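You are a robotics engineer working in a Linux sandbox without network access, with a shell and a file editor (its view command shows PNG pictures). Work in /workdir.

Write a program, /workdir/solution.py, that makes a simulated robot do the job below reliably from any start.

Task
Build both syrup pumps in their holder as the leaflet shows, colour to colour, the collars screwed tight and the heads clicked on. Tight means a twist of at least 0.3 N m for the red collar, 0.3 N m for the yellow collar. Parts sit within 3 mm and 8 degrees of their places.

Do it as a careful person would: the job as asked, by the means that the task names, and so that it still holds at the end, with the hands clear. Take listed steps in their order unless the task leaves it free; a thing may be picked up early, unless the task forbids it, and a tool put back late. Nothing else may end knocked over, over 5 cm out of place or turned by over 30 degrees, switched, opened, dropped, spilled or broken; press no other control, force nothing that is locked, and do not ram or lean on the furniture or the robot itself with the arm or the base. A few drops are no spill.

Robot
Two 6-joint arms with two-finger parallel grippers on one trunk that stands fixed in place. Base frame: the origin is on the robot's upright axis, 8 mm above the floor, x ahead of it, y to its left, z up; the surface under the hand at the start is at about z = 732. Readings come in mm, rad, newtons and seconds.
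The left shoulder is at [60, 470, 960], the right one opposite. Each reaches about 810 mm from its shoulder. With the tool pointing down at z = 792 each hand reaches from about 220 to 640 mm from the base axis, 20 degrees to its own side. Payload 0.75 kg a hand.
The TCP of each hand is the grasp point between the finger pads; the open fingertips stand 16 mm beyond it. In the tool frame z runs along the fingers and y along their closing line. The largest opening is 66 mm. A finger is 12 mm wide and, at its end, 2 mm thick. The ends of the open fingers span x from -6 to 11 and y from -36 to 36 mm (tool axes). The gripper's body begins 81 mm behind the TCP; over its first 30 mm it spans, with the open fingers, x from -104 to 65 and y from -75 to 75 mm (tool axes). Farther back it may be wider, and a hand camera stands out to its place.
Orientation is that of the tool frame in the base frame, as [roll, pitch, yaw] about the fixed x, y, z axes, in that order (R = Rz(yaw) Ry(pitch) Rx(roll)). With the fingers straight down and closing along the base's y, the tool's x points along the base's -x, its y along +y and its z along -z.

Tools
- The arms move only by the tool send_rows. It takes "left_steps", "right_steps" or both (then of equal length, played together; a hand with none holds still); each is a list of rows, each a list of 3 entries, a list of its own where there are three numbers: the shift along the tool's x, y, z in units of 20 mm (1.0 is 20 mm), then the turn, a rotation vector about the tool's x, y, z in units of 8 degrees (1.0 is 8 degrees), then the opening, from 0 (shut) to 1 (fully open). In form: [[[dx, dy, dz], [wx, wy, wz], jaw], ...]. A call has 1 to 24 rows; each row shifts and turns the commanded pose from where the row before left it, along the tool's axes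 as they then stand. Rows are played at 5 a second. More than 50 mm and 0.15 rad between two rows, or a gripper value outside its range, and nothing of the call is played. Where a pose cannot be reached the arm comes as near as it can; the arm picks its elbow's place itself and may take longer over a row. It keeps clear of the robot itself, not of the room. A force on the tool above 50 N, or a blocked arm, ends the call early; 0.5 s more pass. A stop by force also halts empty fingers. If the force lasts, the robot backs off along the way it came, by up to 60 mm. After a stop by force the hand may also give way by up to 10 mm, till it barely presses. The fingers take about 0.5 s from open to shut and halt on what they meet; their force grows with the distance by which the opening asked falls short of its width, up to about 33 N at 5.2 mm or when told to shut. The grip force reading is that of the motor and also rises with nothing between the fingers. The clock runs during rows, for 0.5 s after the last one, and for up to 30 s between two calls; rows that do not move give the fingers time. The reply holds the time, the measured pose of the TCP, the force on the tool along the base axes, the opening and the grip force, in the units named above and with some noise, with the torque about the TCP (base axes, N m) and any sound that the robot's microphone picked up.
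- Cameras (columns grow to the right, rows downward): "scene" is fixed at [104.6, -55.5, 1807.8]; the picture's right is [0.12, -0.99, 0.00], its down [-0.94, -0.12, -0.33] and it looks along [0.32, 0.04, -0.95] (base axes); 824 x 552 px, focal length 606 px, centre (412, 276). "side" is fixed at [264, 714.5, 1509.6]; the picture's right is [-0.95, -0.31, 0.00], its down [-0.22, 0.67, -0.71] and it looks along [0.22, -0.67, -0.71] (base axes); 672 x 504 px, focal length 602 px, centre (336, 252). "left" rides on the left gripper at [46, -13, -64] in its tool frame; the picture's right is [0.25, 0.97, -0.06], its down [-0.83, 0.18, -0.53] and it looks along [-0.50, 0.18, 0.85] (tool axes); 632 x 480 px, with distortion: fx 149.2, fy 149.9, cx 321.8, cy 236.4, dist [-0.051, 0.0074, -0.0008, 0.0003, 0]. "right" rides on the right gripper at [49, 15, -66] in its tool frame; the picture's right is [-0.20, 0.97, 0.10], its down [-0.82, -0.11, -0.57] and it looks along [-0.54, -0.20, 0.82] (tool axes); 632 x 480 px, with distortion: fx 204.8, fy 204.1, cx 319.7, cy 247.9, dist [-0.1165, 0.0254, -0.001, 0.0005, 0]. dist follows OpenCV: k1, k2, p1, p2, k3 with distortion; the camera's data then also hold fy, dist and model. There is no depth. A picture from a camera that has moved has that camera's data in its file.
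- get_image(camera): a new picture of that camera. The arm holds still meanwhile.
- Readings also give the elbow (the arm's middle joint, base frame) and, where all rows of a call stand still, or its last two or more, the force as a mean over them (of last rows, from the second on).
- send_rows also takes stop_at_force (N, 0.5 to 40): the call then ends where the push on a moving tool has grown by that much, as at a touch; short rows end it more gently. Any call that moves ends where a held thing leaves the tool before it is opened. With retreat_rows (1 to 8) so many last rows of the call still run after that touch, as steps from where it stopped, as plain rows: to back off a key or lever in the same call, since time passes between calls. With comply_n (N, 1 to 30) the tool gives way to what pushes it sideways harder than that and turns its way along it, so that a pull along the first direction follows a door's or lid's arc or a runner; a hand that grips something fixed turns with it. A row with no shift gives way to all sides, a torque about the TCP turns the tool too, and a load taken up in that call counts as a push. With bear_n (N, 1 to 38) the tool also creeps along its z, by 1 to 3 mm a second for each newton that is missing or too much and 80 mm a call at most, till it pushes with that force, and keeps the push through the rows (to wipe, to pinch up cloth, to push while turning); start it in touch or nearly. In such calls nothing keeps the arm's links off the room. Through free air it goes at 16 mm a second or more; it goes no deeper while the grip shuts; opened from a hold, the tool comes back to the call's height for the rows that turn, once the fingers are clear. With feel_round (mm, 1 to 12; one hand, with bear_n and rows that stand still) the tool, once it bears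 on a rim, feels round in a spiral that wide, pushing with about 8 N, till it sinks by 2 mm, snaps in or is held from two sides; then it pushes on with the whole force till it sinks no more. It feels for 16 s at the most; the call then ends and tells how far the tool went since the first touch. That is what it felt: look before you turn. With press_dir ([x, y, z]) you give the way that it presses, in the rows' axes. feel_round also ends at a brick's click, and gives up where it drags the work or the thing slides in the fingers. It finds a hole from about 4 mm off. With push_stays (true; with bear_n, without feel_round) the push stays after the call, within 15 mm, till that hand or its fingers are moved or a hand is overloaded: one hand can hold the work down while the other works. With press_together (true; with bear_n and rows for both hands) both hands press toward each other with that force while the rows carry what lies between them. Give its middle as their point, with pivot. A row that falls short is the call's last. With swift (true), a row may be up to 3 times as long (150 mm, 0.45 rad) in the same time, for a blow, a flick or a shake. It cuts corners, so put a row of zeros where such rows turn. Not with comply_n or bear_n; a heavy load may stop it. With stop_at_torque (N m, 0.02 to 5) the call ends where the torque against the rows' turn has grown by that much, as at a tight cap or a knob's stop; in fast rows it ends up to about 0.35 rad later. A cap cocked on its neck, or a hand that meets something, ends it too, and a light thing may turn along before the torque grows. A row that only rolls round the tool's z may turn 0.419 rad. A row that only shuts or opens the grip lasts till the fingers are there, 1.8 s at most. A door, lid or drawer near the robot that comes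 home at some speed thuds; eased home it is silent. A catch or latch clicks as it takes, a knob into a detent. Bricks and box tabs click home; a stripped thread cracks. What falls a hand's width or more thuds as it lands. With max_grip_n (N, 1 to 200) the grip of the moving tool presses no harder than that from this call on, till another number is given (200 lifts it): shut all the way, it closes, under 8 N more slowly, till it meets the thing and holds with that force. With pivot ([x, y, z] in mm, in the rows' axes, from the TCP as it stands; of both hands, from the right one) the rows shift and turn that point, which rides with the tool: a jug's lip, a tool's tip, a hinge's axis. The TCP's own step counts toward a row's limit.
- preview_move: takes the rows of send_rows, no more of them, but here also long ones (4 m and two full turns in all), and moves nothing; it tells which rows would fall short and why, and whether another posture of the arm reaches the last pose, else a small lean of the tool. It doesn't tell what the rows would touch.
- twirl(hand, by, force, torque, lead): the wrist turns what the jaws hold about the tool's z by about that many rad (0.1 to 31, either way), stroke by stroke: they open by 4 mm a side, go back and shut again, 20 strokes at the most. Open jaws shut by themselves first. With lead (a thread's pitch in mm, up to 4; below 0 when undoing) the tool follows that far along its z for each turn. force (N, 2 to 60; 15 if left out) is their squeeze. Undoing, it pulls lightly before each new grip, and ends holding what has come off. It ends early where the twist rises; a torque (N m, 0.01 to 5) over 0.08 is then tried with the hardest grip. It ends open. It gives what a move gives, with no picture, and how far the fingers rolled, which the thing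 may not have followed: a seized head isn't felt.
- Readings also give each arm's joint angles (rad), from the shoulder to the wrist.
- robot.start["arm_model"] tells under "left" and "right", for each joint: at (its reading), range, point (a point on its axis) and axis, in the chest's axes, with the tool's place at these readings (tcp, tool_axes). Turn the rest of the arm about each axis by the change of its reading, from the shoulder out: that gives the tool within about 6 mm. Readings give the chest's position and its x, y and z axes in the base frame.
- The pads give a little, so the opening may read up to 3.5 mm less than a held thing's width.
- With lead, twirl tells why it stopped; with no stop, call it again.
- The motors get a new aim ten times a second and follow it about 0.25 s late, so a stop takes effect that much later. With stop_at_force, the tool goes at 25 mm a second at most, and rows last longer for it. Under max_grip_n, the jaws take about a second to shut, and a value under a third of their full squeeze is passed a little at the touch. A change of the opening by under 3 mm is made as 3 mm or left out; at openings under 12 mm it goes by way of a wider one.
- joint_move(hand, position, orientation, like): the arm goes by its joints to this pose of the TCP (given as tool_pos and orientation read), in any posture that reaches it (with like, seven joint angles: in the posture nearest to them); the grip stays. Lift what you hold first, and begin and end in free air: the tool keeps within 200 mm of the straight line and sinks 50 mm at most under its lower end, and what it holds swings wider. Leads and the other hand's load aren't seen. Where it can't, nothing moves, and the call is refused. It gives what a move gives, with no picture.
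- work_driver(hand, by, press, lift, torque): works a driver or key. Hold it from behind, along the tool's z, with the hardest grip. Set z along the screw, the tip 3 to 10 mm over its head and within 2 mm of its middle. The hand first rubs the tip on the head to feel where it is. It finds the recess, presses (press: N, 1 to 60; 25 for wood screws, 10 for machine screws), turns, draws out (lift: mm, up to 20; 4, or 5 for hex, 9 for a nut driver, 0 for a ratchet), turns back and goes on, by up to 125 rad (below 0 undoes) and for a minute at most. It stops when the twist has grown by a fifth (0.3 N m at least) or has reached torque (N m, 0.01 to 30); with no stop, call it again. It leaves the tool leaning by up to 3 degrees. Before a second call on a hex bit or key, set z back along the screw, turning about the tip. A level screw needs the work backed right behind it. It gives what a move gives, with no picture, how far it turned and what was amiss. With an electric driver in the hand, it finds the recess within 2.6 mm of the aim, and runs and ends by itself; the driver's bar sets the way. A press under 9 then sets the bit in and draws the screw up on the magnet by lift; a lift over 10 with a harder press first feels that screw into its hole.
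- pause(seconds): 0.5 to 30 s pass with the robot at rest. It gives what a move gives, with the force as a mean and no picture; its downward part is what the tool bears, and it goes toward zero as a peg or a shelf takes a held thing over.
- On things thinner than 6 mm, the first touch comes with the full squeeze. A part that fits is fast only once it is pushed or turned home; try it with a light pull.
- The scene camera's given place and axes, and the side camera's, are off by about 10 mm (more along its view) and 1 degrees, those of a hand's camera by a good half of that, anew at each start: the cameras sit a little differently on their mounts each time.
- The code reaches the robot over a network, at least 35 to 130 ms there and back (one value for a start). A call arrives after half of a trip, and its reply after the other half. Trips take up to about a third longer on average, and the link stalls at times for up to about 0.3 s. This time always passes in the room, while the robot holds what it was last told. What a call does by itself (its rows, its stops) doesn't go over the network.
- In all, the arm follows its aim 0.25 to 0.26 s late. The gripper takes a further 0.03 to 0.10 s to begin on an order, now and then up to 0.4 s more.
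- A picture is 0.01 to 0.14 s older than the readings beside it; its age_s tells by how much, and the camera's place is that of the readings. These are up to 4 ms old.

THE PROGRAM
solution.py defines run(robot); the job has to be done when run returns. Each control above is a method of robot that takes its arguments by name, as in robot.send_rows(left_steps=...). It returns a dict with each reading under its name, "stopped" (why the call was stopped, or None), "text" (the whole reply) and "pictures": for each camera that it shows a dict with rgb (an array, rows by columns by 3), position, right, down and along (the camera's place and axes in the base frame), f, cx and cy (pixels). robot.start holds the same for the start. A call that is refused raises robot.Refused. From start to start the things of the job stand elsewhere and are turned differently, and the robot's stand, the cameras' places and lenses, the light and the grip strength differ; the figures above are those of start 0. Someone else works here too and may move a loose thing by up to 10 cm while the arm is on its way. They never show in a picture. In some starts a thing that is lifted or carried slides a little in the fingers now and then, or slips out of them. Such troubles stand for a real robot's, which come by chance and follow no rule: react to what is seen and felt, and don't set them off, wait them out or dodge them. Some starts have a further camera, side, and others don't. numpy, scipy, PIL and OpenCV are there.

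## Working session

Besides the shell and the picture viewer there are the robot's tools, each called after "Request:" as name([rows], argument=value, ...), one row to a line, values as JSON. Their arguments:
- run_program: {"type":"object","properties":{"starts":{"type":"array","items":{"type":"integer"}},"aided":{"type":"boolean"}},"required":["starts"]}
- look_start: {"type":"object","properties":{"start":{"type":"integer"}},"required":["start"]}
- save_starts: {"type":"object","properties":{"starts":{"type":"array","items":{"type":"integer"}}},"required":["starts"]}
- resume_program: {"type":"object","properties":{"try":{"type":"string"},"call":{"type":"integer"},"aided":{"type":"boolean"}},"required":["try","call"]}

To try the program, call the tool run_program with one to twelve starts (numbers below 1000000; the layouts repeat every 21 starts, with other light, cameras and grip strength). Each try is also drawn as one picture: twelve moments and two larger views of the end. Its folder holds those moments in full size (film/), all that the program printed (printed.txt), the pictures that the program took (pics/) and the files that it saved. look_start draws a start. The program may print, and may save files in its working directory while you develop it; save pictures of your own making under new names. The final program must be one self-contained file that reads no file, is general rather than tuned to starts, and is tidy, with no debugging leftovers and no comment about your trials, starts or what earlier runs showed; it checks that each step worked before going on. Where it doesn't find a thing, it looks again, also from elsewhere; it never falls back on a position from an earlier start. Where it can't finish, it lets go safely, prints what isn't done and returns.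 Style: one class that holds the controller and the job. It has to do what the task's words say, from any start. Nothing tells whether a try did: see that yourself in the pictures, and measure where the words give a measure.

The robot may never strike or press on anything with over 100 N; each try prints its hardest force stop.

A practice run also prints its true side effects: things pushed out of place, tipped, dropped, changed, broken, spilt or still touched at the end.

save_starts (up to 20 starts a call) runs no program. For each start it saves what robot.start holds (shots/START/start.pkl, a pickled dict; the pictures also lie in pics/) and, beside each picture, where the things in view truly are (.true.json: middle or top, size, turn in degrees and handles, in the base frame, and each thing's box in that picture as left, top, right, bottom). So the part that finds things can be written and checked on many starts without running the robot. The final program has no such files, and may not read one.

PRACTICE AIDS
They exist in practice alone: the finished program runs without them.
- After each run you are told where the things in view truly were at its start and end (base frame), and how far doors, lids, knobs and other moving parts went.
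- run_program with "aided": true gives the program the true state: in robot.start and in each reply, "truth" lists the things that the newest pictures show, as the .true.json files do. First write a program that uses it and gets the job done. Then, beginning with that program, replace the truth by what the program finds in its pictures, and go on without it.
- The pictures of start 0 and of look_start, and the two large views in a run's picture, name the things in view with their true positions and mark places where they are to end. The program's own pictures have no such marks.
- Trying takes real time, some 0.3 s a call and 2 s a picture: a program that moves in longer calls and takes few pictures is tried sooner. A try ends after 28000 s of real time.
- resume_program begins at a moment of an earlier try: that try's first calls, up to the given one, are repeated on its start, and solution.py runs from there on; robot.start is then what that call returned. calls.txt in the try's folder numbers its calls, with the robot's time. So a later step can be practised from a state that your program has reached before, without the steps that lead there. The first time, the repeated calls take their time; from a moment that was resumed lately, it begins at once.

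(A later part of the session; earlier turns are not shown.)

```bash
cd /workdir && cat src/35_tables* src/40_estimate* 
```

```text
# ---------------------------------------------------------------- the job

ORDER = ('bottle', 'barrel', 'ball', 'spring', 'plunger', 'collar', 'head')
SCALED = ORDER + ('holder', 'rack')
# grip, width, force: where and how hard the pads hold a part.
# slack, tilt: how far they may stay short of that, and lean on it.
# period: the turn after which it is the same again.  on, seat: what it rests on, and how high up.
# lead: the level on it that must hit the opening.  drop: how far above its seat it is let go.
Part = namedtuple('Part', 'grip width force slack tilt period on seat lead drop')
PARTS = {
    'bottle': Part(87.5, 32, 200, 8, 60, 90, 'holder', 4, 0, 0),
    'barrel': Part(96, 24, 200, 3, 100, 10, 'bottle', 7.8, 0, 0),
    'ball': Part(6, 12, 7, 0, 180, 10, 'barrel', 35.4, 0, 63.5),
    'spring': Part(22, 17, 8, 9, 100, 10, 'barrel', 49.8, 0, 38),
    'plunger': Part(37, 10, 20, 7, 100, 10, 'barrel', 80, 0, 0),
    'collar': Part(10, 41, 200, 13, 180, 10, 'bottle', 82.2, 25, 5.8),
    'head': Part(15, 28, 200, 8, 180, 360, 'plunger', 42.3, 0, 5.8)}
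# hue (None: its colour), height: what gives a thing away.  rests: the pitches at which it can rest.
LOOKS = {
    'holder': Record(hue='pale', height=8, rests=(0,), yaws=range(-20, 21, 5)),
    'rack': Record(hue='wood', height=9, rests=(0,), yaws=range(0, 360, 6)),
    'leaflet': Record(hue='pale', height=5, rests=(0,), yaws=range(-30, 31, 3)),
    'bottle': Record(hue=None, height=50, rests=(0, 90), yaws=range(0, 90, 18)),
    'collar': Record(hue=None, height=15, rests=(0, 90, 180), yaws=(0,)),
    'head': Record(hue=None, height=15, rests=(0, 180), yaws=range(0, 360, 15)),
    'barrel': Record(hue='pale', height=70, rests=(0, 86), yaws=(0,)),
    'plunger': Record(hue='dark', height=10, rests=(0, 95), yaws=(0,)),
    'ball': Record(hue='blue', height=6, rests=(0,), yaws=(0,)),
    'spring': Record(hue='pale', height=15, rests=(0, 90), yaws=(0,))}
SHADE = {'ball': 0.55}                                       # the light that reaches it when held
GRID_CELL = 3
GRID = np.dstack(np.meshgrid(np.arange(180, 940, GRID_CELL), np.arange(-750, 800, GRID_CELL)))
ARM_PLAY = np.repeat((0.35, 0.0012), 3)                      # what the encoders can't resolve
HEADINGS, TILTS = np.radians(np.arange(0, 360, 10)), np.radians(np.arange(-180, 180, 5))[:, None]
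FINGERTIPS = corners((-1.5, -6, 16), (8.5, 6, 16))
HOVER, JAW_ROOM = 55, 12
TIGHT = 0.3                                                  # N m
SEEN = 0.2                                                   # the least score of a thing in sight
AWKWARD, STOPOVER_COST = -9, 5                               # on the scale of the poses' merits
TABLE_SPOTS = np.array([(x, y) for y in (-500, -300, -90, 90, 300, 500) for x in (350, 520, 670)])
# x, y, z, heading and tilt of the left hand for a first look round; the right one mirrors it.
SURVEY = [(500, 300, 230, 10, 30), (480, 480, 230, 70, 0), (400, 400, 260, 0, 15),
          (450, 250, 230, -90, 0), (400, 250, 240, -160, -25), (400, 60, 220, -100, 15),
          (440, 100, 230, -40, 35), (330, 150, 220, 10, -5)]
MAP_CORNER, MAP_CELL, MAP_SIZE = np.array([0, -900]), 2, np.array([550, 950])
MARGINS = np.array([0, 2, 4, 6, 10, 16, 24, 32])
PLATFORM = corners((-50, -640, 0), (185, 640, 105))


def fill(image, cells, value):
    cv2.fillConvexPoly(image, cv2.convexHull(np.round(cells).astype(np.int32)), value)


def footprint_filter(clouds):
    """A filter that answers to the ground that these clouds cover, against a border round it."""
    half = int(abs(np.vstack(clouds)[:, :2]).max() / GRID_CELL) + 6
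    inside = np.zeros((2 * half + 1,) * 2, F32)
    for cloud in clouds:
        fill(inside, cloud[:, :2] / GRID_CELL + half, 1)
    border = cv2.dilate(inside, np.ones((9, 9))) - cv2.dilate(inside, np.ones((3, 3)))
    return inside / inside.sum() - 0.7 * border / border.sum()


def room_around(relief, points):
    """The widest margin at which a whole cloud of points stays above a height map."""
    cells = np.clip((points[..., :2] - MAP_CORNER) / MAP_CELL + 0.5, 0, MAP_SIZE - 1).astype(int)
    above = (relief[cells[..., 1], cells[..., 0]] < points[..., 2:]).all(-2)
    return np.r_[-20, MARGINS][above.sum(-1)]


class PumpBuilder:
    """The controller and the job."""

    def __init__(self, robot):
        self.robot = robot
        self.clicked = False
        self.scale = 1.0
        self.cover = np.array([[0.05 ** 2]])
        self.nodes = []
        self.things = []
        self.missing = [
            self.add_node(np.eye(4), np.zeros(6), kind=kind, arm=None, pump=None,
                          colour=colour if looks.hue is None or kind == 'holder' else None)
            for kind, looks in LOOKS.items()
            for colour in COLOURS[:1 if kind in ('holder', 'leaflet') else 2]]
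        self.lenses = {}
        self.mounts = {}
        self.stand = self.add_node(shift(-738 * Z), [0, 0, 9, 0, 0, 0])
        self.arms = {hand: self.make_arm(hand) for hand in SHOULDERS}
        self.take_readings(robot.start)
        for name in ('scene', *SHOULDERS):
            picture = (robot.start['pictures'].get(name)
                       or robot.get_image(camera=name)['pictures'][name])
            self.lenses[name] = make_lens(picture)
            if name in self.arms:
                pose, spread = inverse(self.arms[name].read) @ given_pose(picture), (5, 0.01)
            else:
                pose, spread = given_pose(picture), (11, 0.018)
            self.mounts[name] = self.add_node(pose, np.repeat(spread, 3), given=pose)

    def make_arm(self, hand):
        errors = [self.add_node(np.eye(4), np.r_[[5 if k == 0 else 0.6] * 3,
                                                 0.003 + 0.04 * np.eye(3)[axis]])
                  for k, (_, axis) in enumerate(JOINTS)]
        return Record(hand=hand, side=np.sign(SHOULDERS[hand][1]), errors=errors, held=None,
                      command=None, aim=None, trim=np.zeros(6), way=np.zeros(6), opening=66)

    def take_readings(self, reply):
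        self.reply = reply
        self.clicked |= 'snap' in reply['text'].partition('heard')[2]
        for hand, arm in self.arms.items():
            arm.read = shift(reply[f'{hand}_tool_pos'])
            arm.read[:3, :3] = Rotation.from_euler('xyz', reply[f'{hand}_orientation']).as_matrix()
            angles = np.delete(reply[f'{hand}_joint angles'], 2)
            angles[[0, 3, 5]] *= -arm.side
            arm.joints = sharpened(angles, inverse(shift(SHOULDERS[hand])) @ arm.read, 150)
            arm.width = reply[f'{hand}_grip_width']
            arm.force = np.array(reply[f'{hand}_contact_force'])
            arm.torque = np.array(reply[f'{hand}_wrist_torque'])

    # ------------------------------------------------------------ the filter

    def add_node(self, pose, spread, **fields):
        """A pose that the filter estimates; its error is a twist in its own frame."""
        count = len(self.cover)
        self.cover = np.pad(self.cover, (0, 6))
        node = Record(slot=slice(count, count + 6), pose=pose, **fields)
        self.cover[node.slot, node.slot] = np.diag(np.square(spread))
        self.nodes.append(node)
        return node

    def put(self, thing, pose, shifts, turns):
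        """Starts a thing's estimate afresh."""
        thing.pose = pose
        self.cover[thing.slot] = self.cover[:, thing.slot] = 0
        self.loosen([thing], shifts, turns)

    def loosen(self, things, shifts, turns, about=None):
        """Lets things have moved as one, about the first one's foot or in the frame given."""
        about = shift(self.pose_of(things[0])[:3, 3]) if about is None else about
        carry = np.zeros((len(self.cover), 6))
        for thing in things:
            carry[thing.slot] = adjoint(inverse(self.pose_of(thing)) @ about)
        spread = np.r_[np.broadcast_to(shifts, 3), np.broadcast_to(turns, 3)]
        self.cover += carry * spread ** 2 @ carry.T

    def remember(self):
        return self.scale, self.cover.copy(), [node.pose for node in self.nodes]

    def recall(self, state):
        self.scale, self.cover = state[0], state[1].copy()
        for node, pose in zip(self.nodes, state[2]):
            node.pose = pose

    def follow(self, links):
        """The pose at the end of a chain of fixed poses and nodes, and its rates by the state."""
        pose, rates = np.eye(4), np.zeros((6, len(self.cover)))
        for link in links:
            if isinstance(link, Record):
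                pose = pose @ link.pose
                rates[:, link.slot] = adjoint(pose)
            else:
                pose = pose @ link
        return pose, rates

    def arm_chain(self, arm, joints=None):
        if arm is None:
            return []
        links = [self.stand, shift(SHOULDERS[arm.hand])]
        for (offset, axis), error, angle in zip(JOINTS, arm.errors,
                                                arm.joints if joints is None else joints):
            links += [offset, error, turn(axis, angle)]
        return links + [FLANGE]

    def tool(self, arm, joints=None):
        """Where the tool truly is at these joint readings, or at the present ones."""
        return self.follow(self.arm_chain(arm, joints))[0]

    def pose_of(self, thing):
        return thing.pose if thing.arm is None else self.tool(thing.arm) @ thing.pose

    def hand_over(self, thing, arm):
        """From now on the thing rides with this arm, or with none."""
        pose, rates = self.follow(self.arm_chain(thing.arm) + [thing])
        parent, parent_rates = self.follow(self.arm_chain(arm))
        change = np.eye(len(self.cover))
        change[thing.slot] = adjoint(inverse(pose)) @ (rates - parent_rates)
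        self.cover = change @ self.cover @ change.T
        if thing.arm:
            thing.arm.held = None
        thing.pose, thing.arm = inverse(parent) @ pose, arm
        if arm:
            arm.held = thing

    def nudge(self, step):
        self.scale *= 1 + step[0]
        for node in self.nodes:
            node.pose = node.pose @ twist(step[node.slot])

    # ------------------------------------------------------------ looking

    def snap(self, camera):
        picture = self.robot.get_image(camera=camera)['pictures'][camera]
        if camera in self.arms:
            tool = given_pose(picture) @ inverse(self.mounts[camera].given)
            self.arms[camera].joints = sharpened(self.arms[camera].joints,
                                                 inverse(shift(SHOULDERS[camera])) @ tool, 1500)
        view = Record(camera=camera, lens=self.lenses[camera],
                      joints={hand: arm.joints for hand, arm in self.arms.items()},
                      widths={hand: arm.width for hand, arm in self.arms.items()})
        view.image, view.table = develop(picture['rgb'], view.lens, self.camera_pose(view))
        view.hues = classify(view.image, view.table)
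        return view

    def camera_pose(self, view):
        return self.follow(self.camera_chain(view))[0]

    def camera_chain(self, view):
        arm = self.arms.get(view.camera)
        carrier = self.arm_chain(arm, view.joints[arm.hand]) if arm else [self.stand]
        return carrier + [self.mounts[view.camera]]

    def hand_pieces(self, arm, width):
        """(kind, side, pose in the tool's frame) of the pieces of a hand."""
        return [(kind, side, shift(side * width / 2 * Y))
                for kind in ('finger', 'knuckle') for side in (1, -1)] + [
            ('palm', None, np.eye(4)), ('camera', None, shift(self.mounts[arm.hand].pose[:3, 3]))]

    def robot_pieces(self, view):
        pieces = []
        for hand, arm in self.arms.items():
            links = link_poses(view.joints[hand])
            listed = self.hand_pieces(arm, view.widths[hand])
            listed.append(('forearm', None, inverse(links[-1]) @ links[2]))
            pieces += [Record(slot=(hand, kind, side), kind=kind, colour=side, pose=pose, arm=arm)
                       for kind, side, pose in listed[:4 if hand == view.camera else None]]
        return pieces

    def sight(self, view, wanted, whole=False):
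        """Draws what a view should show; gives the drawing and the wanted things' outlines."""
        camera, camera_rates = self.follow(self.camera_chain(view))
        to_camera = inverse(camera)
        carriers = {hand: self.follow(self.arm_chain(arm, view.joints[hand]))
                    for hand, arm in self.arms.items()}
        others = [thing for thing in self.things + self.robot_pieces(view)
                  if all(thing.slot != one.slot for one in wanted)]
        items = [(model(thing.kind, thing.colour),
                  to_camera @ (carriers[thing.arm.hand][0] if thing.arm else np.eye(4))
                  @ thing.pose, self.size_of(thing), SHADE.get(thing.kind, 1) if thing.arm else 1)
                 for thing in wanted + others]
        boxes = np.array([pixel_box(view.lens, apply(pose, size * shape.box), 10)
                          for shape, pose, size, _ in items[:len(wanted)]]
                         + [((0, 0), view.lens.size * whole)])
        boxes = boxes[(boxes[:, 1] - boxes[:, 0]).min(1) > 14]
        if not len(boxes):
            return None, []
        drawing = draw(view, items, camera[2, :3], boxes[:, 0].min(0), boxes[:, 1].max(0))
        seen = []
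        for index, outline in enumerate(outlines(view.lens, drawing, len(wanted))):
            if outline is None or outline.length < 14:
                continue
            thing = wanted[index]
            carrier, rates = carriers[thing.arm.hand] if thing.arm else self.follow([])
            if isinstance(thing.slot, slice):
                rates = rates + self.follow([carrier, thing])[1]
            grows = np.eye(1, len(self.cover)) * (thing.kind in SCALED)
            outline.rates = np.r_[adjoint(to_camera) @ (rates - camera_rates), grows]
            outline.play = np.zeros((7, 12))
            for k, (hand, arm) in enumerate(self.arms.items()):
                share = (thing.arm is arm) - (view.camera == hand)
                outline.play[:6, 6 * k:6 * k + 6] = (adjoint(to_camera @ carriers[hand][0])
                                                     * ARM_PLAY * share)
            outline.thing, outline.index, outline.origin = thing, index, items[index][1][:3, 3]
            outline.drawing = drawing
            outline.zoom = view.lens.focal[0] / outline.points[:, 2].mean()
            seen.append(outline)
        return drawing, seen

    def size_of(self, thing):
        return self.scale if thing.kind in SCALED else 1

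    def expected_spread(self, seen):
        rates = np.vstack([outline.rates for outline in seen])
        play = np.vstack([outline.play for outline in seen])
        return rates, rates @ self.cover @ rates.T + play @ play.T

    def coarse_shifts(self, view, seen):
        """The shift of each outline in the picture, as far as they agree with each other."""
        rates = block_diag(*[pixel_rates(view.lens, np.tile(outline.points.mean(0), (2, 1)),
                                         np.eye(2), outline.origin) for outline in seen])
        spread = rates @ self.expected_spread(seen)[1] @ rates.T
        widths = np.sqrt(np.diag(spread).reshape(-1, 2).max(1))
        spread += np.diag(np.repeat(1 + np.minimum(0.2 * widths, 2), 2) ** 2)
        options = [likely_shifts(view.image, outline, int(min(3 * width + 4, 64)))
                   for outline, width in zip(seen, widths)]
        return agreeing_shifts(options, spread,
                               [np.clip(outline.length / 4, 15, 40) for outline in seen])

    def absorb(self, view, wanted):
        """Fits the state to a view.  Gives the outlines in sight, each with its score (0 to 1)."""
        drawing, seen = self.sight(view, wanted)
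        shifts = self.coarse_shifts(view, seen) if seen else {}
        results = {outline.index: outline for outline in seen}
        for outline in seen:
            outline.score = 0
        offsets = {seen[k].index: offset for k, offset in shifts.items()}
        total, shrink = np.zeros(len(self.cover)), 0
        for reach in (4, 3, 3, 2.5, 2.5, 2.5):
            seen = [outline for outline in seen if outline.index in offsets]
            if not seen:
                self.nudge(-total)
                return list(results.values())
            for outline in seen:
                outline.offsets, outline.quality, outline.strength = edge_offsets(
                    view.image, drawing, outline, offsets[outline.index],
                    reach * np.clip(outline.zoom, 1, 3 if reach > 3 else 1.5))
                outline.guess = outline.normals @ offsets[outline.index]
                results[outline.index] = outline
            estimate, shrink, moved = self.fit_edges(view, seen, total)
            self.nudge(estimate - total)
            total = estimate
            if moved < 1.2:
                break
            offsets = {outline.index: np.zeros(2) for outline in seen}
            drawing, seen = self.sight(view, wanted)
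        self.cover -= (shrink + shrink.T) / 2
        matched = [outline for outline in results.values() if outline.score]
        unmatched = [outline.thing for outline in results.values() if not outline.score]
        if matched and unmatched and reach < 4:
            return matched + self.absorb(view, unmatched)
        return list(results.values())

    def fit_edges(self, view, seen, total):
        """One robust Kalman step: the state's change, its covariance's, and the pixels moved."""
        rates, spread = self.expected_spread(seen)
        so_far = (rates @ total).reshape(-1, 7)
        for outline in seen:
            outward = ((outline.pixels - outline.pixels.mean(0)) * outline.normals).sum(1)
            outline.rows = pixel_rates(view.lens, outline.points, outline.normals, outline.origin)
            outline.noise = np.hypot(0.45, 0.35 * outline.zoom)
            outline.biases = outline.noise * np.c_[0.35 * outline.normals, 0.6 * np.sign(outward)]
            outline.misfit = outline.offsets - outline.guess
        for softness in (4, 2.5, 1.6, 1.3):
            blocks, pulls = [], []
            for outline, done in zip(seen, so_far):
                weights = (outline.quality * outline.strength / outline.noise ** 2
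                           / (1 + (outline.misfit / softness / outline.noise) ** 2) ** 2
                           * min(outline.length / 4, 60) / len(outline.pixels))
                if softness < 2:
                    weights = weights * np.clip((outline.score - 0.2) / 0.25, 0, 1) ** 2
                weighted = outline.biases.T * weights
                outline.unbias = outline.biases @ np.linalg.solve(
                    weighted @ outline.biases + np.eye(3), weighted)
                weighted = (outline.rows - outline.unbias @ outline.rows).T * weights
                blocks.append(weighted @ outline.rows)
                pulls.append(weighted @ (outline.offsets + outline.rows @ done))
            information = block_diag(*blocks)
            blend = inverse(np.eye(len(spread)) + information @ spread)
            pull = blend @ np.concatenate(pulls)
            moved = 0
            for outline, change in zip(seen, (spread @ pull).reshape(-1, 7) - so_far):
                left = outline.offsets - outline.rows @ change
                outline.misfit = left - outline.unbias @ left
                outline.score = np.average(
                    outline.quality * np.exp(-0.5 * (left / (2 * outline.noise)) ** 2),
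                    weights=outline.strength)
                moved = max(moved, np.percentile(abs(outline.rows @ change), 90))
        gain = self.cover @ rates.T
        return gain @ pull, gain @ blend @ information @ gain.T, moved
```

```bash
cd /workdir && cat src/45_find* src/20_shapes*
```

```text
    # ------------------------------------------------------------ finding

    def calibrate(self, views):
        """Fits a hand's first views.  They can lock on wrongly, so each gets a turn to lead."""
        start, best_score, best = self.remember(), -1, None
        for lead in range(len(views)):
            self.recall(start)
            scores = [outline.score for view in views[lead:] + views[:lead]
                      for outline in self.absorb(view, self.landmarks() + self.fingers(view))
                      if outline.thing.kind != 'finger']
            if sum(scores) / (len(scores) + 1) > best_score:
                best_score, best = sum(scores) / (len(scores) + 1), self.remember()
            if best_score > 0.62:
                break
        self.recall(best)

    def landmarks(self):
        return [thing for thing in self.things if thing.kind != 'leaflet'
                and not (thing.pump and thing.kind in ('ball', 'spring'))]

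    def fingers(self, view):
        return [piece for piece in self.robot_pieces(view)
                if piece.kind == 'finger' and piece.arm.hand == view.camera]

    def forget(self, thing):
        if thing.arm:
            self.hand_over(thing, None)
        thing.pump = None
        self.things.remove(thing)
        self.missing = sorted(self.missing + [thing], key=lambda one: one.slot.start)

    def search(self, views, things, needed=0.27):
        """Looks for missing things in the parts of these views that nothing known explains."""
        for view in views:
            view.hues %= EXPLAINED
            self.explain(view, self.sight(view, [], whole=True)[0])
        for thing in things:
            self.things.append(thing)
            (self.missing if self.find(thing, views, needed) else self.things).remove(thing)

    def explain(self, view, drawing):
        if drawing is not None:
            drawn, seen = self.hues_of(view, drawing)
            for hue in range(HUES.index('table')):
                near = cv2.dilate(np.uint8(drawn == hue), np.ones((7, 7)))
                seen[(seen == hue) & (near > 0)] += EXPLAINED

    def hues_of(self, view, drawing):
        (x, y), (height, width) = drawing.low, drawing.image.shape[:2]
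        return classify(drawing.image, view.table), view.hues[y:y + height, x:x + width]

    def likeness(self, view, outline):
        """The share of a thing's drawn pixels that are seen in their hue."""
        drawn, seen = self.hues_of(view, outline.drawing)
        own = outline.drawing.owner[::FINE, ::FINE] == outline.index
        return ((drawn == seen) + 0.6 * (drawn + EXPLAINED == seen))[own].sum() / max(own.sum(), 1)

    def find(self, thing, views, needed):
        """Tries the likely poses of a thing, and keeps the one that the views bear out best."""
        start, best_score, best = self.remember(), needed, None
        reach = 5 + model(thing.kind, thing.colour).radius / 8
        for pose in self.likely_poses(thing, views):
            if thing.kind == 'leaflet':                      # only an obstacle, of no known size
                thing.pose = pose
                return 1
            if best_score > 0.6 and norm((pose - best[0])[:2, 3]) > 60:
                continue
            lean = 0.004 if abs(pose[2, 2]) > 0.5 else 0.05
            self.put(thing, pose, (reach, reach, 0.4 + 20 * lean), (lean, lean, 0.15))
            handicap = 0.06 * (pose[2, 2] < 0.5)
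            score = self.confirm(thing, views, best_score + handicap, min(len(views), 2)) - handicap
            if score > best_score and not self.overlaps(thing):
                best_score, best = score, (pose, self.remember())
            self.recall(start)
        if best is None:
            return 0
        self.recall(best[1])
        for view in views:
            self.explain(view, self.sight(view, [thing])[0])
        return best_score

    def confirm(self, thing, views, needed=0, least_views=0.4):
        """Fits a thing to the views, the best first, as long as its mean score can still do."""
        total = weight = 0
        for view in sorted(views, key=lambda view: -self.worth(view, thing)):
            for outline in self.absorb(view, [thing]):
                share = min(outline.length / 40, 1)
                total += share * outline.score * np.sqrt(self.likeness(view, outline))
                weight += share
            if total + 0.7 < needed * weight:
                break
        return total / max(weight, least_views)

    def middle_of(self, thing):
        return apply(self.pose_of(thing),
                     self.size_of(thing) * model(thing.kind, thing.colour).middle)

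    def overlaps(self, thing):
        return any(norm(self.middle_of(thing) - self.middle_of(other)) < 11
                   for other in self.things if other is not thing and other.kind in PARTS)

    def worth(self, view, thing):
        """How large a view shows a thing; little if its hue isn't there."""
        spot = apply(self.pose_of(thing), LOOKS[thing.kind].height * self.scale * Z)
        camera = self.camera_pose(view)
        hue = self.hues_at(view, spot[None, None])[0, 0]
        there = hue == HUES.index(LOOKS[thing.kind].hue or thing.colour)
        return (hue != UNSEEN) * (0.3 + there) * view.lens.focal[0] / norm(spot - camera[:3, 3])

    def hues_at(self, view, points):
        """The hues in which a view shows an array of points; UNSEEN outside the picture."""
        local = apply(inverse(self.camera_pose(view)), points)
        return cv2.remap(view.hues, project(view.lens, local).astype(F32), None, cv2.INTER_NEAREST,
                         borderValue=UNSEEN)

    def ground(self, thing):
        """The height at which a thing would rest in each cell of the search grid."""
        heights = np.zeros(GRID.shape[:2], F32)
        for base in self.all_of('holder') + self.all_of('rack') if thing.kind in PARTS else ():
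            solids = model(base.kind, base.colour).solids
            for solid in solids[:2 if (base.kind, thing.kind) == ('rack', 'ball') else 1]:
                cloud = apply(base.pose, self.scale * solid.points)
                fill(heights, (cloud[:, :2] - GRID[0, 0]) / GRID_CELL,
                     self.scale * solid.points[:, 2].max())
        return heights

    def search_area(self, thing):
        if thing.kind == 'holder' or not self.all_of('holder'):
            return (abs(GRID - (520, 0)) < (160, 400)).all(-1)

        def within(frame, low, high):
            local = (GRID - frame[:2, 3]) @ frame[:2, :2]
            return ((local > low) & (local < high)).all(-1)

        if thing.kind == 'leaflet':
            return within(self.table_frame(), (150, -500), (420, 500))
        area = within(self.table_frame(), (-400, -700), (400, 700)) & (GRID[..., 0] > 212)
        for leaflet in self.all_of('leaflet'):
            area &= ~within(leaflet.pose, (25, -240), (400, 240))
        return area

    def table_frame(self):
        holder = self.all_of('holder')[0].pose
        return shift(holder[:3, 3]) @ turn(2, wrap(yaw_of(holder), np.pi))

    def resting(self, thing, pitch):
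        """The pose in which a thing rests over the origin at a pitch."""
        shape, size = model(thing.kind, thing.colour), self.size_of(thing)
        rest = turn(1, np.radians(pitch)) @ shift(-size * shape.middle)
        lowest = min(apply(rest, size * solid.points)[:, 2].min() for solid in shape.solids)
        rest[2, 3] -= lowest / (1.08 if pitch % 180 and thing.kind != 'bottle' else 1)
        return rest

    def likely_poses(self, thing, views):
        """Poses at which the views agree that the thing's hue fills its footprint."""
        looks, shape, size = LOOKS[thing.kind], model(thing.kind, thing.colour), self.size_of(thing)
        ground, area, ranked = self.ground(thing), self.search_area(thing), []
        for pitch in looks.rests[:len(views)]:
            rest = self.resting(thing, pitch)
            points = np.dstack([GRID, ground + apply(rest, looks.height * size * Z)[2]])
            hues = np.array([self.hues_at(view, points) for view in views])
            asked = (hues < UNSEEN).sum(0) + 0.3 * (hues > UNSEEN).sum(0)
            share = F32((hues == HUES.index(looks.hue or thing.colour)).sum(0)
                        / np.maximum(asked, 0.7 + 0.3 * len(views)))
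            poses = turn(2, np.radians(range(0, 360, 20) if pitch % 180 else looks.yaws)) @ rest
            votes = area * np.array([cv2.filter2D(share, -1, footprint_filter(
                [apply(pose, size * solid.points) for solid in shape.solids])) for pose in poses])
            for _ in range(4):
                cell = np.unravel_index(votes.max(0).argmax(), area.shape)
                here = votes[:, cell[0], cell[1]]
                ranked += [(here[k], shift(*GRID[cell], ground[cell]) @ poses[k])
                           for k in np.argsort(-here)[:5 if thing.kind == 'bottle' else 3]]
                votes[:, norm(GRID - GRID[cell], axis=2) < 0.5 * shape.radius + 10] = 0
        ranked.sort(key=lambda entry: -entry[0])
        return [pose for vote, pose in ranked if vote > max(0.06, 0.35 * ranked[0][0])]

# ---------------------------------------------------------------- models of the things

PAINT = {'white': (200, 200, 195), 'milk': (185, 188, 178), 'red': (190, 35, 60),
         'yellow': (205, 170, 20), 'black': (42, 42, 46), 'hole': (20, 20, 20),
         'steel': (160, 164, 168), 'blue': (45, 90, 185), 'wood': (165, 125, 80),
         'grey': (150, 154, 154), 'robot': (38, 38, 40)}
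TABLE_PAINT = np.array([83., 95, 107])
COLOURS = ('red', 'yellow')


def hull(points, paint, pose=np.eye(4)):
    points = apply(pose, points)
    planes = np.unique(ConvexHull(points).equations.round(4) + 0.0, axis=0)
    return Record(form='hull', planes=planes.astype(F32), pose=np.eye(4), points=points,
                  paint=paint)


def block(low, high, paint, pose=np.eye(4)):
    return hull(corners(low, high), paint, pose)


def tube(radius, bottom, top, paint, bore=0, pose=np.eye(4)):
    rim = [(1.08 * radius * np.cos(a), 1.08 * radius * np.sin(a), z)
           for a in np.arange(8) * np.pi / 4 for z in (bottom, top)]
    return Record(form='tube', radius=radius, bore=bore, bottom=bottom, top=top, pose=pose,
                  points=apply(pose, rim), paint=paint)


def sphere(radius, paint):
    return Record(form='sphere', radius=radius, pose=shift(radius * Z), paint=paint,
                  points=tube(radius, 0, 2 * radius, paint).points)


def holder_solids(left_colour):
    solids = [block((-39.6, -94.1, 0), (39.6, 94.1, 3.6), 'grey'),
              block((-11.7, -116, 0), (11.7, 116, 2), 'grey')]
    for colour in COLOURS:
        y = 50 if colour == left_colour else -50
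        solids += [block((26, -29.4, 3.6), (29.4, 29.4, 35), 'grey',
                         shift(y * Y) @ turn(2, k * np.pi / 2)) for k in range(4)]
        solids.append(block((-29.7, y - 26.7, 8.2), (-29.4, y + 26.7, 28.9), colour))
    return solids


@lru_cache(None)
def model(kind, colour=None):
    """The solids of a thing at its nominal size, standing on its origin."""
    if kind == 'holder':
        solids = holder_solids(colour)
    elif kind == 'leaflet':
        solids = [block((0, -222, z), (4, 222, z + 31), 'white', turn(1, 0.52))
                  for z in range(0, 310, 31)]
    elif kind == 'rack':
        solids = [block((-115, -35, 0), (115, 35, 9.8), 'wood'),
                  tube(5.5, 10, 20.7, 'wood', 0, shift(85 * X)),
                  tube(5, 10, 18, 'wood', 0, shift(30 * X)),
                  tube(13, 10, 18, 'wood', 10, shift(-25 * X)),
                  tube(11, 10, 34, 'wood', 5, shift(-85 * X))]
    elif kind == 'bottle':
        shoulder = np.r_[corners((-25, -25, 73.1), (25, 25, 75.6)),
                         corners((-14, -14, 78), (14, 14, 78.4))]
        solids = [block((-25, -25, 0), (25, 25, 34.4), 'white'),
                  block((-25, -25, 34.4), (25, 25, 73.1), colour), hull(shoulder, 'white'),
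                  tube(15.9, 76, 94, 'white', 12.7), tube(12.7, 76, 78.6, 'hole')]
    elif kind == 'barrel':
        solids = [tube(3.9, 0, 35.3, 'milk'), tube(11.7, 35.3, 86.2, 'milk', 9.8),
                  tube(15.5, 86.2, 88.2, 'milk', 9.8), tube(12, 88.2, 98, 'milk', 9.8),
                  hull(np.r_[tube(3.7, 29, 30, 'milk').points,
                             tube(11, 35.5, 36, 'milk').points], 'milk')]
    elif kind == 'ball':
        solids = [sphere(6, 'blue')]
    elif kind == 'spring':
        solids = [tube(8.2, 0, 29.5, 'steel', 6.8)]
    elif kind == 'plunger':
        solids = [tube(8.4, 0, 12.4, 'black'), tube(4.9, 12.4, 42.3, 'black'),
                  tube(3.5, 42.3, 52, 'black')]
    elif kind == 'collar':
        solids = [tube(20.1, 0, 15, colour, 16.6), tube(20.1, 15, 17.3, colour, 12.8),
                  tube(15.5, 17.3, 28, colour, 12.8), tube(13, 25, 28, colour),
                  tube(5.2, 24.9, 28.1, 'hole')]
    elif kind == 'head':
        spout = shift(15.6 * Z) @ turn(1, -np.pi / 2)
        solids = [tube(10.5, 0, 13, colour), tube(14, 13, 20, colour), tube(12.4, 20, 22, colour),
                  tube(3.5, 10, 32.5, colour, 0, spout),
                  tube(3.5, 0, 9, colour, 0, spout @ shift(31.5 * Z) @ turn(1, -0.62))]
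    elif kind == 'finger':
        solids = [hull(np.r_[corners((-1.5, 0, 15.7), (8.5, 1.7, 15.8)),
                             corners((-25.1, 6.5, -50), (21.5, 31, -49.9))] * (1, colour, 1),
                       'robot')]
    elif kind == 'knuckle':
        solids = [hull(np.r_[corners((-18, 3, -28), (19, 24, -27.9)),
                             corners((-27, 4, -80), (31, 34, -42))] * (1, colour, 1), 'robot')]
    elif kind == 'palm':
        solids = [block((-38, -75, -111), (38, 75, -78), 'robot'),
                  block((-115, -27, -150), (-30, 27, -103), 'robot'),
                  block((-38, -38, -235), (38, 38, -111), 'robot')]
    elif kind == 'camera':
        solids = [block((-28, -16, -38), (21, 16, -4), 'robot')]
    elif kind == 'forearm':
        solids = [block((-40, -42, -42), (FOREARM, 42, 42), 'robot')]
    else:
        raise ValueError(kind)
    points = np.vstack([solid.points for solid in solids])
    middle = (points.min(0) + points.max(0)) / 2
    return Record(solids=solids, middle=middle, radius=norm(points - middle, axis=1).max(),
                  box=corners(points.min(0), points.max(0)))


def chords(points, count):
    """Points along all straight lines between the given ones."""
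    first, second = np.triu_indices(len(points), 1)
    share = np.linspace(0, 1, count)[:, None, None]
    return (points[first] * share + points[second] * (1 - share)).reshape(-1, 3)


@lru_cache(None)
def skin(kind, colour=None):
    """A thinned cloud of points over a model, its corners included."""
    shape = model(kind, colour)
    points = np.vstack([solid.points for solid in shape.solids]
                       + [chords(solid.points, 13) for solid in shape.solids])
    cell = np.clip(shape.radius / 4, 4, 30)
    keep = np.unique(np.round(points / cell), axis=0, return_index=True)[1]
    return points[np.union1d(keep, np.arange(len(shape.solids[0].points)))]
```

```bash
cd /workdir && cat src/10_geometry* | sed -n 1,180p; cat dev/harness.py; cat dev/summ.py; cat dev/build.sh
```

```text
"""Builds two syrup pumps in their holder.

The parts are found by drawing models of them into the pictures.  One Kalman filter holds the
parts' poses together with the errors of the arms and cameras, so every picture also calibrates
the robot.  Poses are 4x4 matrices in mm, in the base's axes with z = 0 on the table top.
"""
import itertools
from collections import namedtuple
from contextlib import suppress
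from functools import lru_cache
from types import SimpleNamespace as Record

import cv2
import numpy as np
from scipy.linalg import block_diag
from scipy.spatial import ConvexHull, cKDTree
from scipy.spatial.transform import Rotation

F32 = np.float32
X, Y, Z = np.eye(3)
norm = np.linalg.norm


# ---------------------------------------------------------------- poses

def shift(*vector):
    pose = np.eye(4)
    pose[:3, 3] = np.ravel(vector)
    return pose


def turn(axis, angle):
    """Rotation about axis 0, 1 or 2; an array of angles gives an array of poses."""
    pose = np.tile(np.eye(4), np.shape(angle) + (1, 1))
    a, b = (axis + 1) % 3, (axis + 2) % 3
    pose[..., a, a] = pose[..., b, b] = np.cos(angle)
    pose[..., b, a] = np.sin(angle)
    pose[..., a, b] = -np.sin(angle)
    return pose


def twist(six):
    pose = shift(six[:3])
    pose[:3, :3] = cv2.Rodrigues(np.asarray(six[3:6], float))[0]
    return pose


def untwist(pose):
    return np.r_[pose[:3, 3], Rotation.from_matrix(pose[:3, :3]).as_rotvec()]


def inverse(pose):
    return np.linalg.inv(pose)


def apply(pose, points):
    points = np.asarray(points, float)
    if points.ndim == 1:
        return pose[..., :3, :3] @ points + pose[..., :3, 3]
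    return points @ np.swapaxes(pose[..., :3, :3], -1, -2) + pose[..., None, :3, 3]


def adjoint(pose):
    """Carries a small twist from a frame into that frame's parent."""
    x, y, z = pose[:3, 3]
    out = np.zeros((6, 6))
    out[:3, :3] = out[3:, 3:] = pose[:3, :3]
    out[:3, 3:] = np.array([[0, -z, y], [z, 0, -x], [-y, x, 0]]) @ pose[:3, :3]
    return out


def between(start, end, shares):
    """Poses along the straight way from start to end."""
    step = untwist(inverse(start) @ end)
    return np.array([start @ twist(step * share) for share in shares])


def yaw_of(pose):
    return np.arctan2(pose[1, 0] - pose[0, 1], pose[0, 0] + pose[1, 1])


def wrap(angle, period=2 * np.pi):
    return (angle + period / 2) % period - period / 2


def corners(low, high):
    return np.array(list(itertools.product(*zip(low, high))), float)


# ---------------------------------------------------------------- arm kinematics

SHOULDERS = {'left': (60, 470, 960), 'right': (60, -470, 960)}
UPPER_ARM, FOREARM, WRIST_TO_TCP = (59.55, 0, 300), 300, 199.7
DOWN = turn(1, np.pi)
FLANGE = shift(WRIST_TO_TCP, 0, 0) @ turn(1, np.pi / 2)
JOINTS = [(np.eye(4), 2), (np.eye(4), 1), (shift(UPPER_ARM) @ turn(1, -np.pi / 2), 1),
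          (shift(FOREARM, 0, 0), 0), (np.eye(4), 1), (np.eye(4), 0)]
JOINT_LOW = np.array([-2.0, -1.2, 0.4, -2.8, 0.14, -2.8])    # short of stops and singularities
JOINT_HIGH = np.array([2.0, 1.22, 2.8, 2.8, 2.08, 2.8])
STIFFNESS = np.array([43, 300, 400, 10, 37, 10.4]) * 1000    # N mm per rad
JOINT_SETS = np.array(list(itertools.product((0, 1), repeat=6)))
JOG_COSTS = np.array([0.1, 1.1, 0.9, 0.1, 0.2, 0.05])        # how coarsely each joint steps
PAD = np.array([3.5, 0, 11])                                 # where the fingers hold, tool frame


def link_poses(joints):
    """The six links and the tool, from the shoulder, for one posture or an array of them."""
    poses = [np.eye(4)]
    for k, (offset, axis) in enumerate(JOINTS):
        poses.append(poses[-1] @ offset @ turn(axis, joints[..., k]))
    return poses[1:] + [poses[-1] @ FLANGE]


def solve_joints(tool):
    """Elbow-up joint angles for tool poses given from the shoulder."""
    x, y, z = np.moveaxis(apply(tool, -WRIST_TO_TCP * Z), -1, 0)
    upper, lean = norm(UPPER_ARM), np.arctan2(UPPER_ARM[0], UPPER_ARM[2])
    span = np.clip(np.sqrt(x * x + y * y + z * z), 50, upper + FOREARM - 0.01)
    waist = np.arctan2(y, x)
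    shoulder = (np.arctan2(np.hypot(x, y), z) - lean
                - np.arccos((upper ** 2 + span ** 2 - FOREARM ** 2) / (2 * upper * span)))
    elbow = lean + np.arccos((span ** 2 - upper ** 2 - FOREARM ** 2) / (2 * upper * FOREARM))
    rest = turn(1, np.pi / 2 - shoulder - elbow) @ turn(2, -waist) @ tool @ inverse(FLANGE)
    return np.stack([waist, shoulder, elbow, np.arctan2(rest[..., 1, 0], -rest[..., 2, 0]),
                     np.arccos(np.clip(rest[..., 0, 0], -1, 1)),
                     np.arctan2(rest[..., 0, 1], rest[..., 0, 2])], -1)


def jacobian(joints, point):
    """Shift of a point of the tool and turn of the tool for each joint, in the base's axes."""
    poses = link_poses(joints)
    spot = apply(poses[-1], point)
    return np.array([np.r_[np.cross(pose[:3, axis], spot - pose[:3, 3]), pose[:3, axis]]
                     for pose, (_, axis) in zip(poses, JOINTS)]).T


def sharpened(joints, tool, lever):
    """Rounded joint readings improved by a tool pose whose turns count as at this lever."""
    now, weights = link_poses(joints)[-1], np.repeat((1, lever), 3)
    rates = weights[:, None] * jacobian(joints, np.zeros(3))
    error = weights * np.r_[(tool - now)[:3, 3], untwist(tool @ inverse(now))[3:]]
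    return joints + np.linalg.solve(rates.T @ rates + 100 ** 2 * np.eye(6), rates.T @ error)


def joint_lag(joints, way):
    """How far each soft joint trails its command, by weight and by friction against its way."""
    poses = link_poses(joints)
    masses = [(1, 0.8, 0.7 * np.array(UPPER_ARM)), (2, 0.85, 180 * X), (5, 0.7, 90 * X + 8 * Z)]
    load = np.array([sum(np.cross(apply(poses[link], at) - poses[k][:3, 3], -0.00981 * kg * Z)
                         @ poses[k][:3, axis] for link, kg, at in masses if link >= k)
                     for k, (_, axis) in enumerate(JOINTS)])
    friction = np.array([1.6, 3.4 + 1.4 * abs(load[1]), 7.5, 2.4, 4.0, 2.0])
    return (friction * way - load * [0, 2.95, 1.8, 15, 5, 0]) / 1000


def paced(path, step):
    """Resamples a joint path into rows of at most step mm that start and end gently."""
    path = np.array(path)
    tools = link_poses(path)[-1]
    lengths = np.maximum.reduce([norm(np.diff(tools[:, :3, 3], axis=0), axis=1),
                                 230 * norm(np.diff(tools[:, :3, :3], axis=0), axis=(1, 2)),
                                 200 * abs(np.diff(path, axis=0)).max(1)])
    along = np.r_[0, np.cumsum(lengths + 1e-6)]
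    for count in itertools.count(1):
        rows = np.arange(count)
        steps = np.minimum(np.minimum(5 + 9 * rows, 1.5 + 3.5 * rows[::-1] ** 1.6), step)
        if steps.sum() >= along[-1]:
            marks = np.cumsum(steps) / steps.sum() * along[-1]
            return list(np.array([np.interp(marks, along, angles) for angles in path.T]).T)


def attitude(heading, tilt):
    """Tool pose about its pads: fingers down, leaning by tilt so that they point to heading."""
    return turn(2, heading) @ turn(1, -np.asarray(tilt)) @ DOWN @ shift(-PAD)


"""dev wrapper: logging, checkpoints, truth"""
import os; os.environ['OPENBLAS_NUM_THREADS']='1'
import sys,pickle,time,re,json,traceback; sys.path[:0]=['/workdir/dev','/workdir/tmp']
from off import *
cv2.setNumThreads(1)
class Proxy:
    def __init__(s,r,n=0): s.r=r; s.n=n; s.start=r.start; s.Refused=r.Refused; s.truth=r.start.get('truth') or []; s.rgb=None; s.known=[]
    def __getattr__(s,name):
        f=getattr(s.r,name)
        def g(**kw):
            s.n+=1; out=f(**kw)
            if name=='get_image': s.truth=out.get('truth') or []; s.rgb=out['pictures'][kw['camera']]['rgb']; s.known=s.truth+s.known[:150]
            else:
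                if out.get('stopped'): print(f'  [{s.n}] STOP',out['stopped'])
                ex=[l for l in out['text'].split('\n') if not re.match(r'(left|right)(_| joints allow)|time_s|chest|stops so far|stopped in',l) and l.strip()]
                ex=[l for l in ex if not re.match(r'\d+ rows? (was |were )?played\.?$|Done\.?$',l)]
                if ex and s.verbose: print(f'  [{s.n}]',' | '.join(ex)[:400])
            return out
        return g
    verbose=True
def dump(b,path,**extra):
    d={k:v for k,v in b.__dict__.items() if k not in('robot','lenses','reply','views')}
    pickle.dump((d,{k:Record(**{a:x for a,x in vars(l).items() if a!='rays'}) for k,l in b.lenses.items()},extra),open(path,'wb'))
def restore(cls,path,robot=None):
    d,L,extra=pickle.load(open(path,'rb')); b=cls.__new__(cls); b.__dict__.update(d); b.robot=robot; b.views=[]
    b.lenses={k:make_lens(dict(rgb=np.zeros((l.size[1],l.size[0])),dist=l.dist,f=l.focal[0],fy=l.focal[1],cx=l.centre[0]+.5,cy=l.centre[1]+.5)) for k,l in L.items()}
    return b,extra
class Dev(PumpBuilder):
    def checkpoint(s,tag=''):
        dump(s,f'ck_{s.robot.n}.pkl'); s.say('CHECKPOINT',tag)
    def snap(s,camera):
        v=super().snap(camera); v.n=s.robot.n; os.makedirs('v',exist_ok=True)
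        cv2.imwrite(f'v/{v.n}.jpg',s.robot.rgb[...,::-1],[cv2.IMWRITE_JPEG_QUALITY,97,cv2.IMWRITE_JPEG_SAMPLING_FACTOR,cv2.IMWRITE_JPEG_SAMPLING_FACTOR_444])
        dump(s,f'v/{v.n}.pkl',camera=camera,joints=v.joints,widths=v.widths); return v
    def centre(s,t):
        m=model(t.kind,t.colour); return apply(s.pose_of(t),m.middle*s.scale)-s.stand.pose[:3,3]
    def err(s,t):
        c=s.centre(t); T=[x for x in s.robot.truth if t.kind in x['name']]
        return (min(T,key=lambda x:norm(x['centre']-c)),c) if T else (None,c)
    def tr(s,t):
        x,c=s.err(t); P=s.pose_of(t)
        out=f"{t.kind} at {P[:3,3].round(1)} ax {np.degrees(np.arcsin(P[:2,2])).round(1)}"+(f' yaw {np.degrees(yaw_of(P)):.0f}' if t.kind in('head','bottle') else '')
        return out+(f" ERR {(x['centre']-c).round(1)}"+(f" tyaw {x['yaw']}" if t.kind in('head','bottle') else '') if x else '')
    def say(s,*a): print(f'[{s.robot.n} {s.reply["time_s"]:.0f}s]',*a)
    def look(s,t,*arms):
        s.tries=[]; before=t.pose; r=super().look(t,*arms); d=untwist(inverse(before)@t.pose)
        s.say(f'  look{len(arms)} {r:.2f}',np.round(s.tries,2).tolist(),s.tr(t),f'moved {norm(d[:3]):.1f} {np.degrees(norm(d[3:])):.1f}'); return r
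    tries=[]
    def confirm(s,*a):
        r=super().confirm(*a); s.tries.append(r); return r
    def find(s,t,V,nd):
        s.tries=[]; r=super().find(t,V,nd)
        if len(V)>1: s.robot.truth=list(s.robot.known); s.say(f'find {r:.2f}',s.tr(t) if r else t.kind+' MISSING')
        return r
    def plan(s,t,c,direct=True):
        t0=time.time(); r=super().plan(t,c,direct); s.say('plan',t.kind,c,f'{r[0]:.1f}',r[1].hand,f'tilt {np.degrees(np.arccos(-r[2][2,2])):.0f}',None if r[3] is None else untwist(r[3]),f'{time.time()-t0:.1f}s'); return r
    def set_jaws(s,a,o,**k):
        super().set_jaws(a,o,**k)
        if o==0: s.say('  grip',a.width,s.reply[a.hand+'_grasp_force'])
    def settle(s,a,T,point=PAD,**k):
        n=s.robot.n; e0=apply(s.tool(a),point)-apply(T,point); super().settle(a,T,point,**k); s.say('  settle',e0.round(1),'->',(apply(s.tool(a),point)-apply(T,point)).round(1),s.robot.n-n)
    trace=None
    def play(s,a,path,*x,**k):
        try: super().play(a,path,*x,**k)
        finally:
            if s.trace is not None: s.trace.append((s.tool(a)[2,3],a.force[2]))
    def lower(s,a,end,*x,**k):
        s.trace=[]; r=super().lower(a,end,*x,**k); s.say('  lower',*[f'{z-end[2,3]:.1f}/{f:.0f}N' for z,f in s.trace],'xy',(s.tool(a)-end)[:2,3].round(1)); s.trace=None; return r
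    def press(s,a,*x):
        s.trace=[]; z0=s.tool(a)[2,3]; r=super().press(a,*x); s.say('  press',*[f'{z-z0:.1f}/{f:.0f}N' for z,f in s.trace]); s.trace=None; return r
    def stroke(s,a,c,T,span,tw):
        n=len(tw); r=super().stroke(a,c,T,span,tw); s.say('  stroke',a.hand,f'{np.degrees(r):.0f}',*[int(100*x) for x in tw[n:]],'w',a.width,'off',(s.tool(a)-s.tool(a,a.aim))[:3,3].round(1)); return r
    def vantage(s,a,*x):
        r=super().vantage(a,*x)
        if not r: s.say('  no vantage',a.hand)
        return r
    resumed=False
    def survey(s):
        if not s.resumed: super().survey(); s.say('scale',round(s.scale,3),s.all_of('holder')[0].colour)
    def fit(s,k,c):
        if s.fitted(k,c): return
        s.checkpoint(f'{k} {c}'); super().fit(k,c)
def main(robot,cls=Dev):
    import resource
    out=sys.stdout; sys.stdout=open('log.txt','w',buffering=1); st=os.getcwd().split('start')[-1]
    try:
        if robot.start['time_s']>1:
            path=json.load(open('/workdir/dev/resume.json'))[st]; b,_=restore(cls,path,Proxy(robot,int(path.split('_')[-1][:-4]))); b.resumed=True; b.take_readings(robot.start)
        else: b=cls(Proxy(robot))
        b.build()
    except Exception: traceback.print_exc(file=sys.stdout)
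    u=resource.getrusage(0); print('END cpu',round(u.ru_utime),'MB',u.ru_maxrss//1000); sys.stdout=out
def load_view(run,n,cls=None):
    b,e=restore(cls or PumpBuilder,f'{run}/v/{n}.pkl'); return b,view_of(b,run,n)
def view_of(b,run,n):
    e=pickle.load(open(f'{run}/v/{n}.pkl','rb'))[2]; rgb=np.ascontiguousarray(cv2.imread(f'{run}/v/{n}.jpg')[...,::-1]); v=Record(lens=b.lenses[e['camera']],rgb=rgb,n=n,**e)
    v.image,v.table=develop(rgb,v.lens,b.camera_pose(v)); v.hues=classify(v.image,v.table); return v
import sys,glob,re
# summ.py RUN : troubles only
for d in sorted(glob.glob(f'/workdir/runs/{sys.argv[1]}*'),key=lambda d:int(d.split('start')[-1])):
    L=open(d+'/log.txt').read().split('\n'); out=[]; step=''; last=''
    for l in L:
        l=re.sub(' +',' ',l)
        m=re.match(r'\[\d+ \d+s\]',l)
        if m: last=m.group(0)
        if 'CHECKPOINT' in l: step=l.replace('CHECKPOINT ',''); continue
        bad=(not m and l.strip() and 'heard: snap' not in l and not l.startswith('END')) or 'no vantage' in l or '!!' in l
        k=re.search(r'look\d ([\d.]+).*moved ([\d.]+) ([\d.]+)',l)
        if k and (float(k[1])<.3 or float(k[2])>4.5): bad=True
        k=re.search(r'find ([\d.]+)',l)
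        if k and 0<float(k[1])<.45 or k and not step and 'MISSING' in l: bad=True
        if 'lower' in l and (l.count('N')>14 or max(map(int,re.findall(r'/(-?\d+)N',l)),default=0)>14): bad=True
        if bad:
            if step: out.append('-- '+step); step=None
            out.append('   '+(l if m else last+' '+l)[:210])
    print('=====',d.split('/')[-1],last,L[-2]); lim=int(sys.argv[2]) if len(sys.argv)>2 else 25
    print('\n'.join(out if len(out)<=lim else out[:lim-3]+[f'   ... {len(out)-lim}']+out[-3:]))
#!/bin/sh
cd /workdir; cat src/[0-9]*.py > dev/sol.py
```

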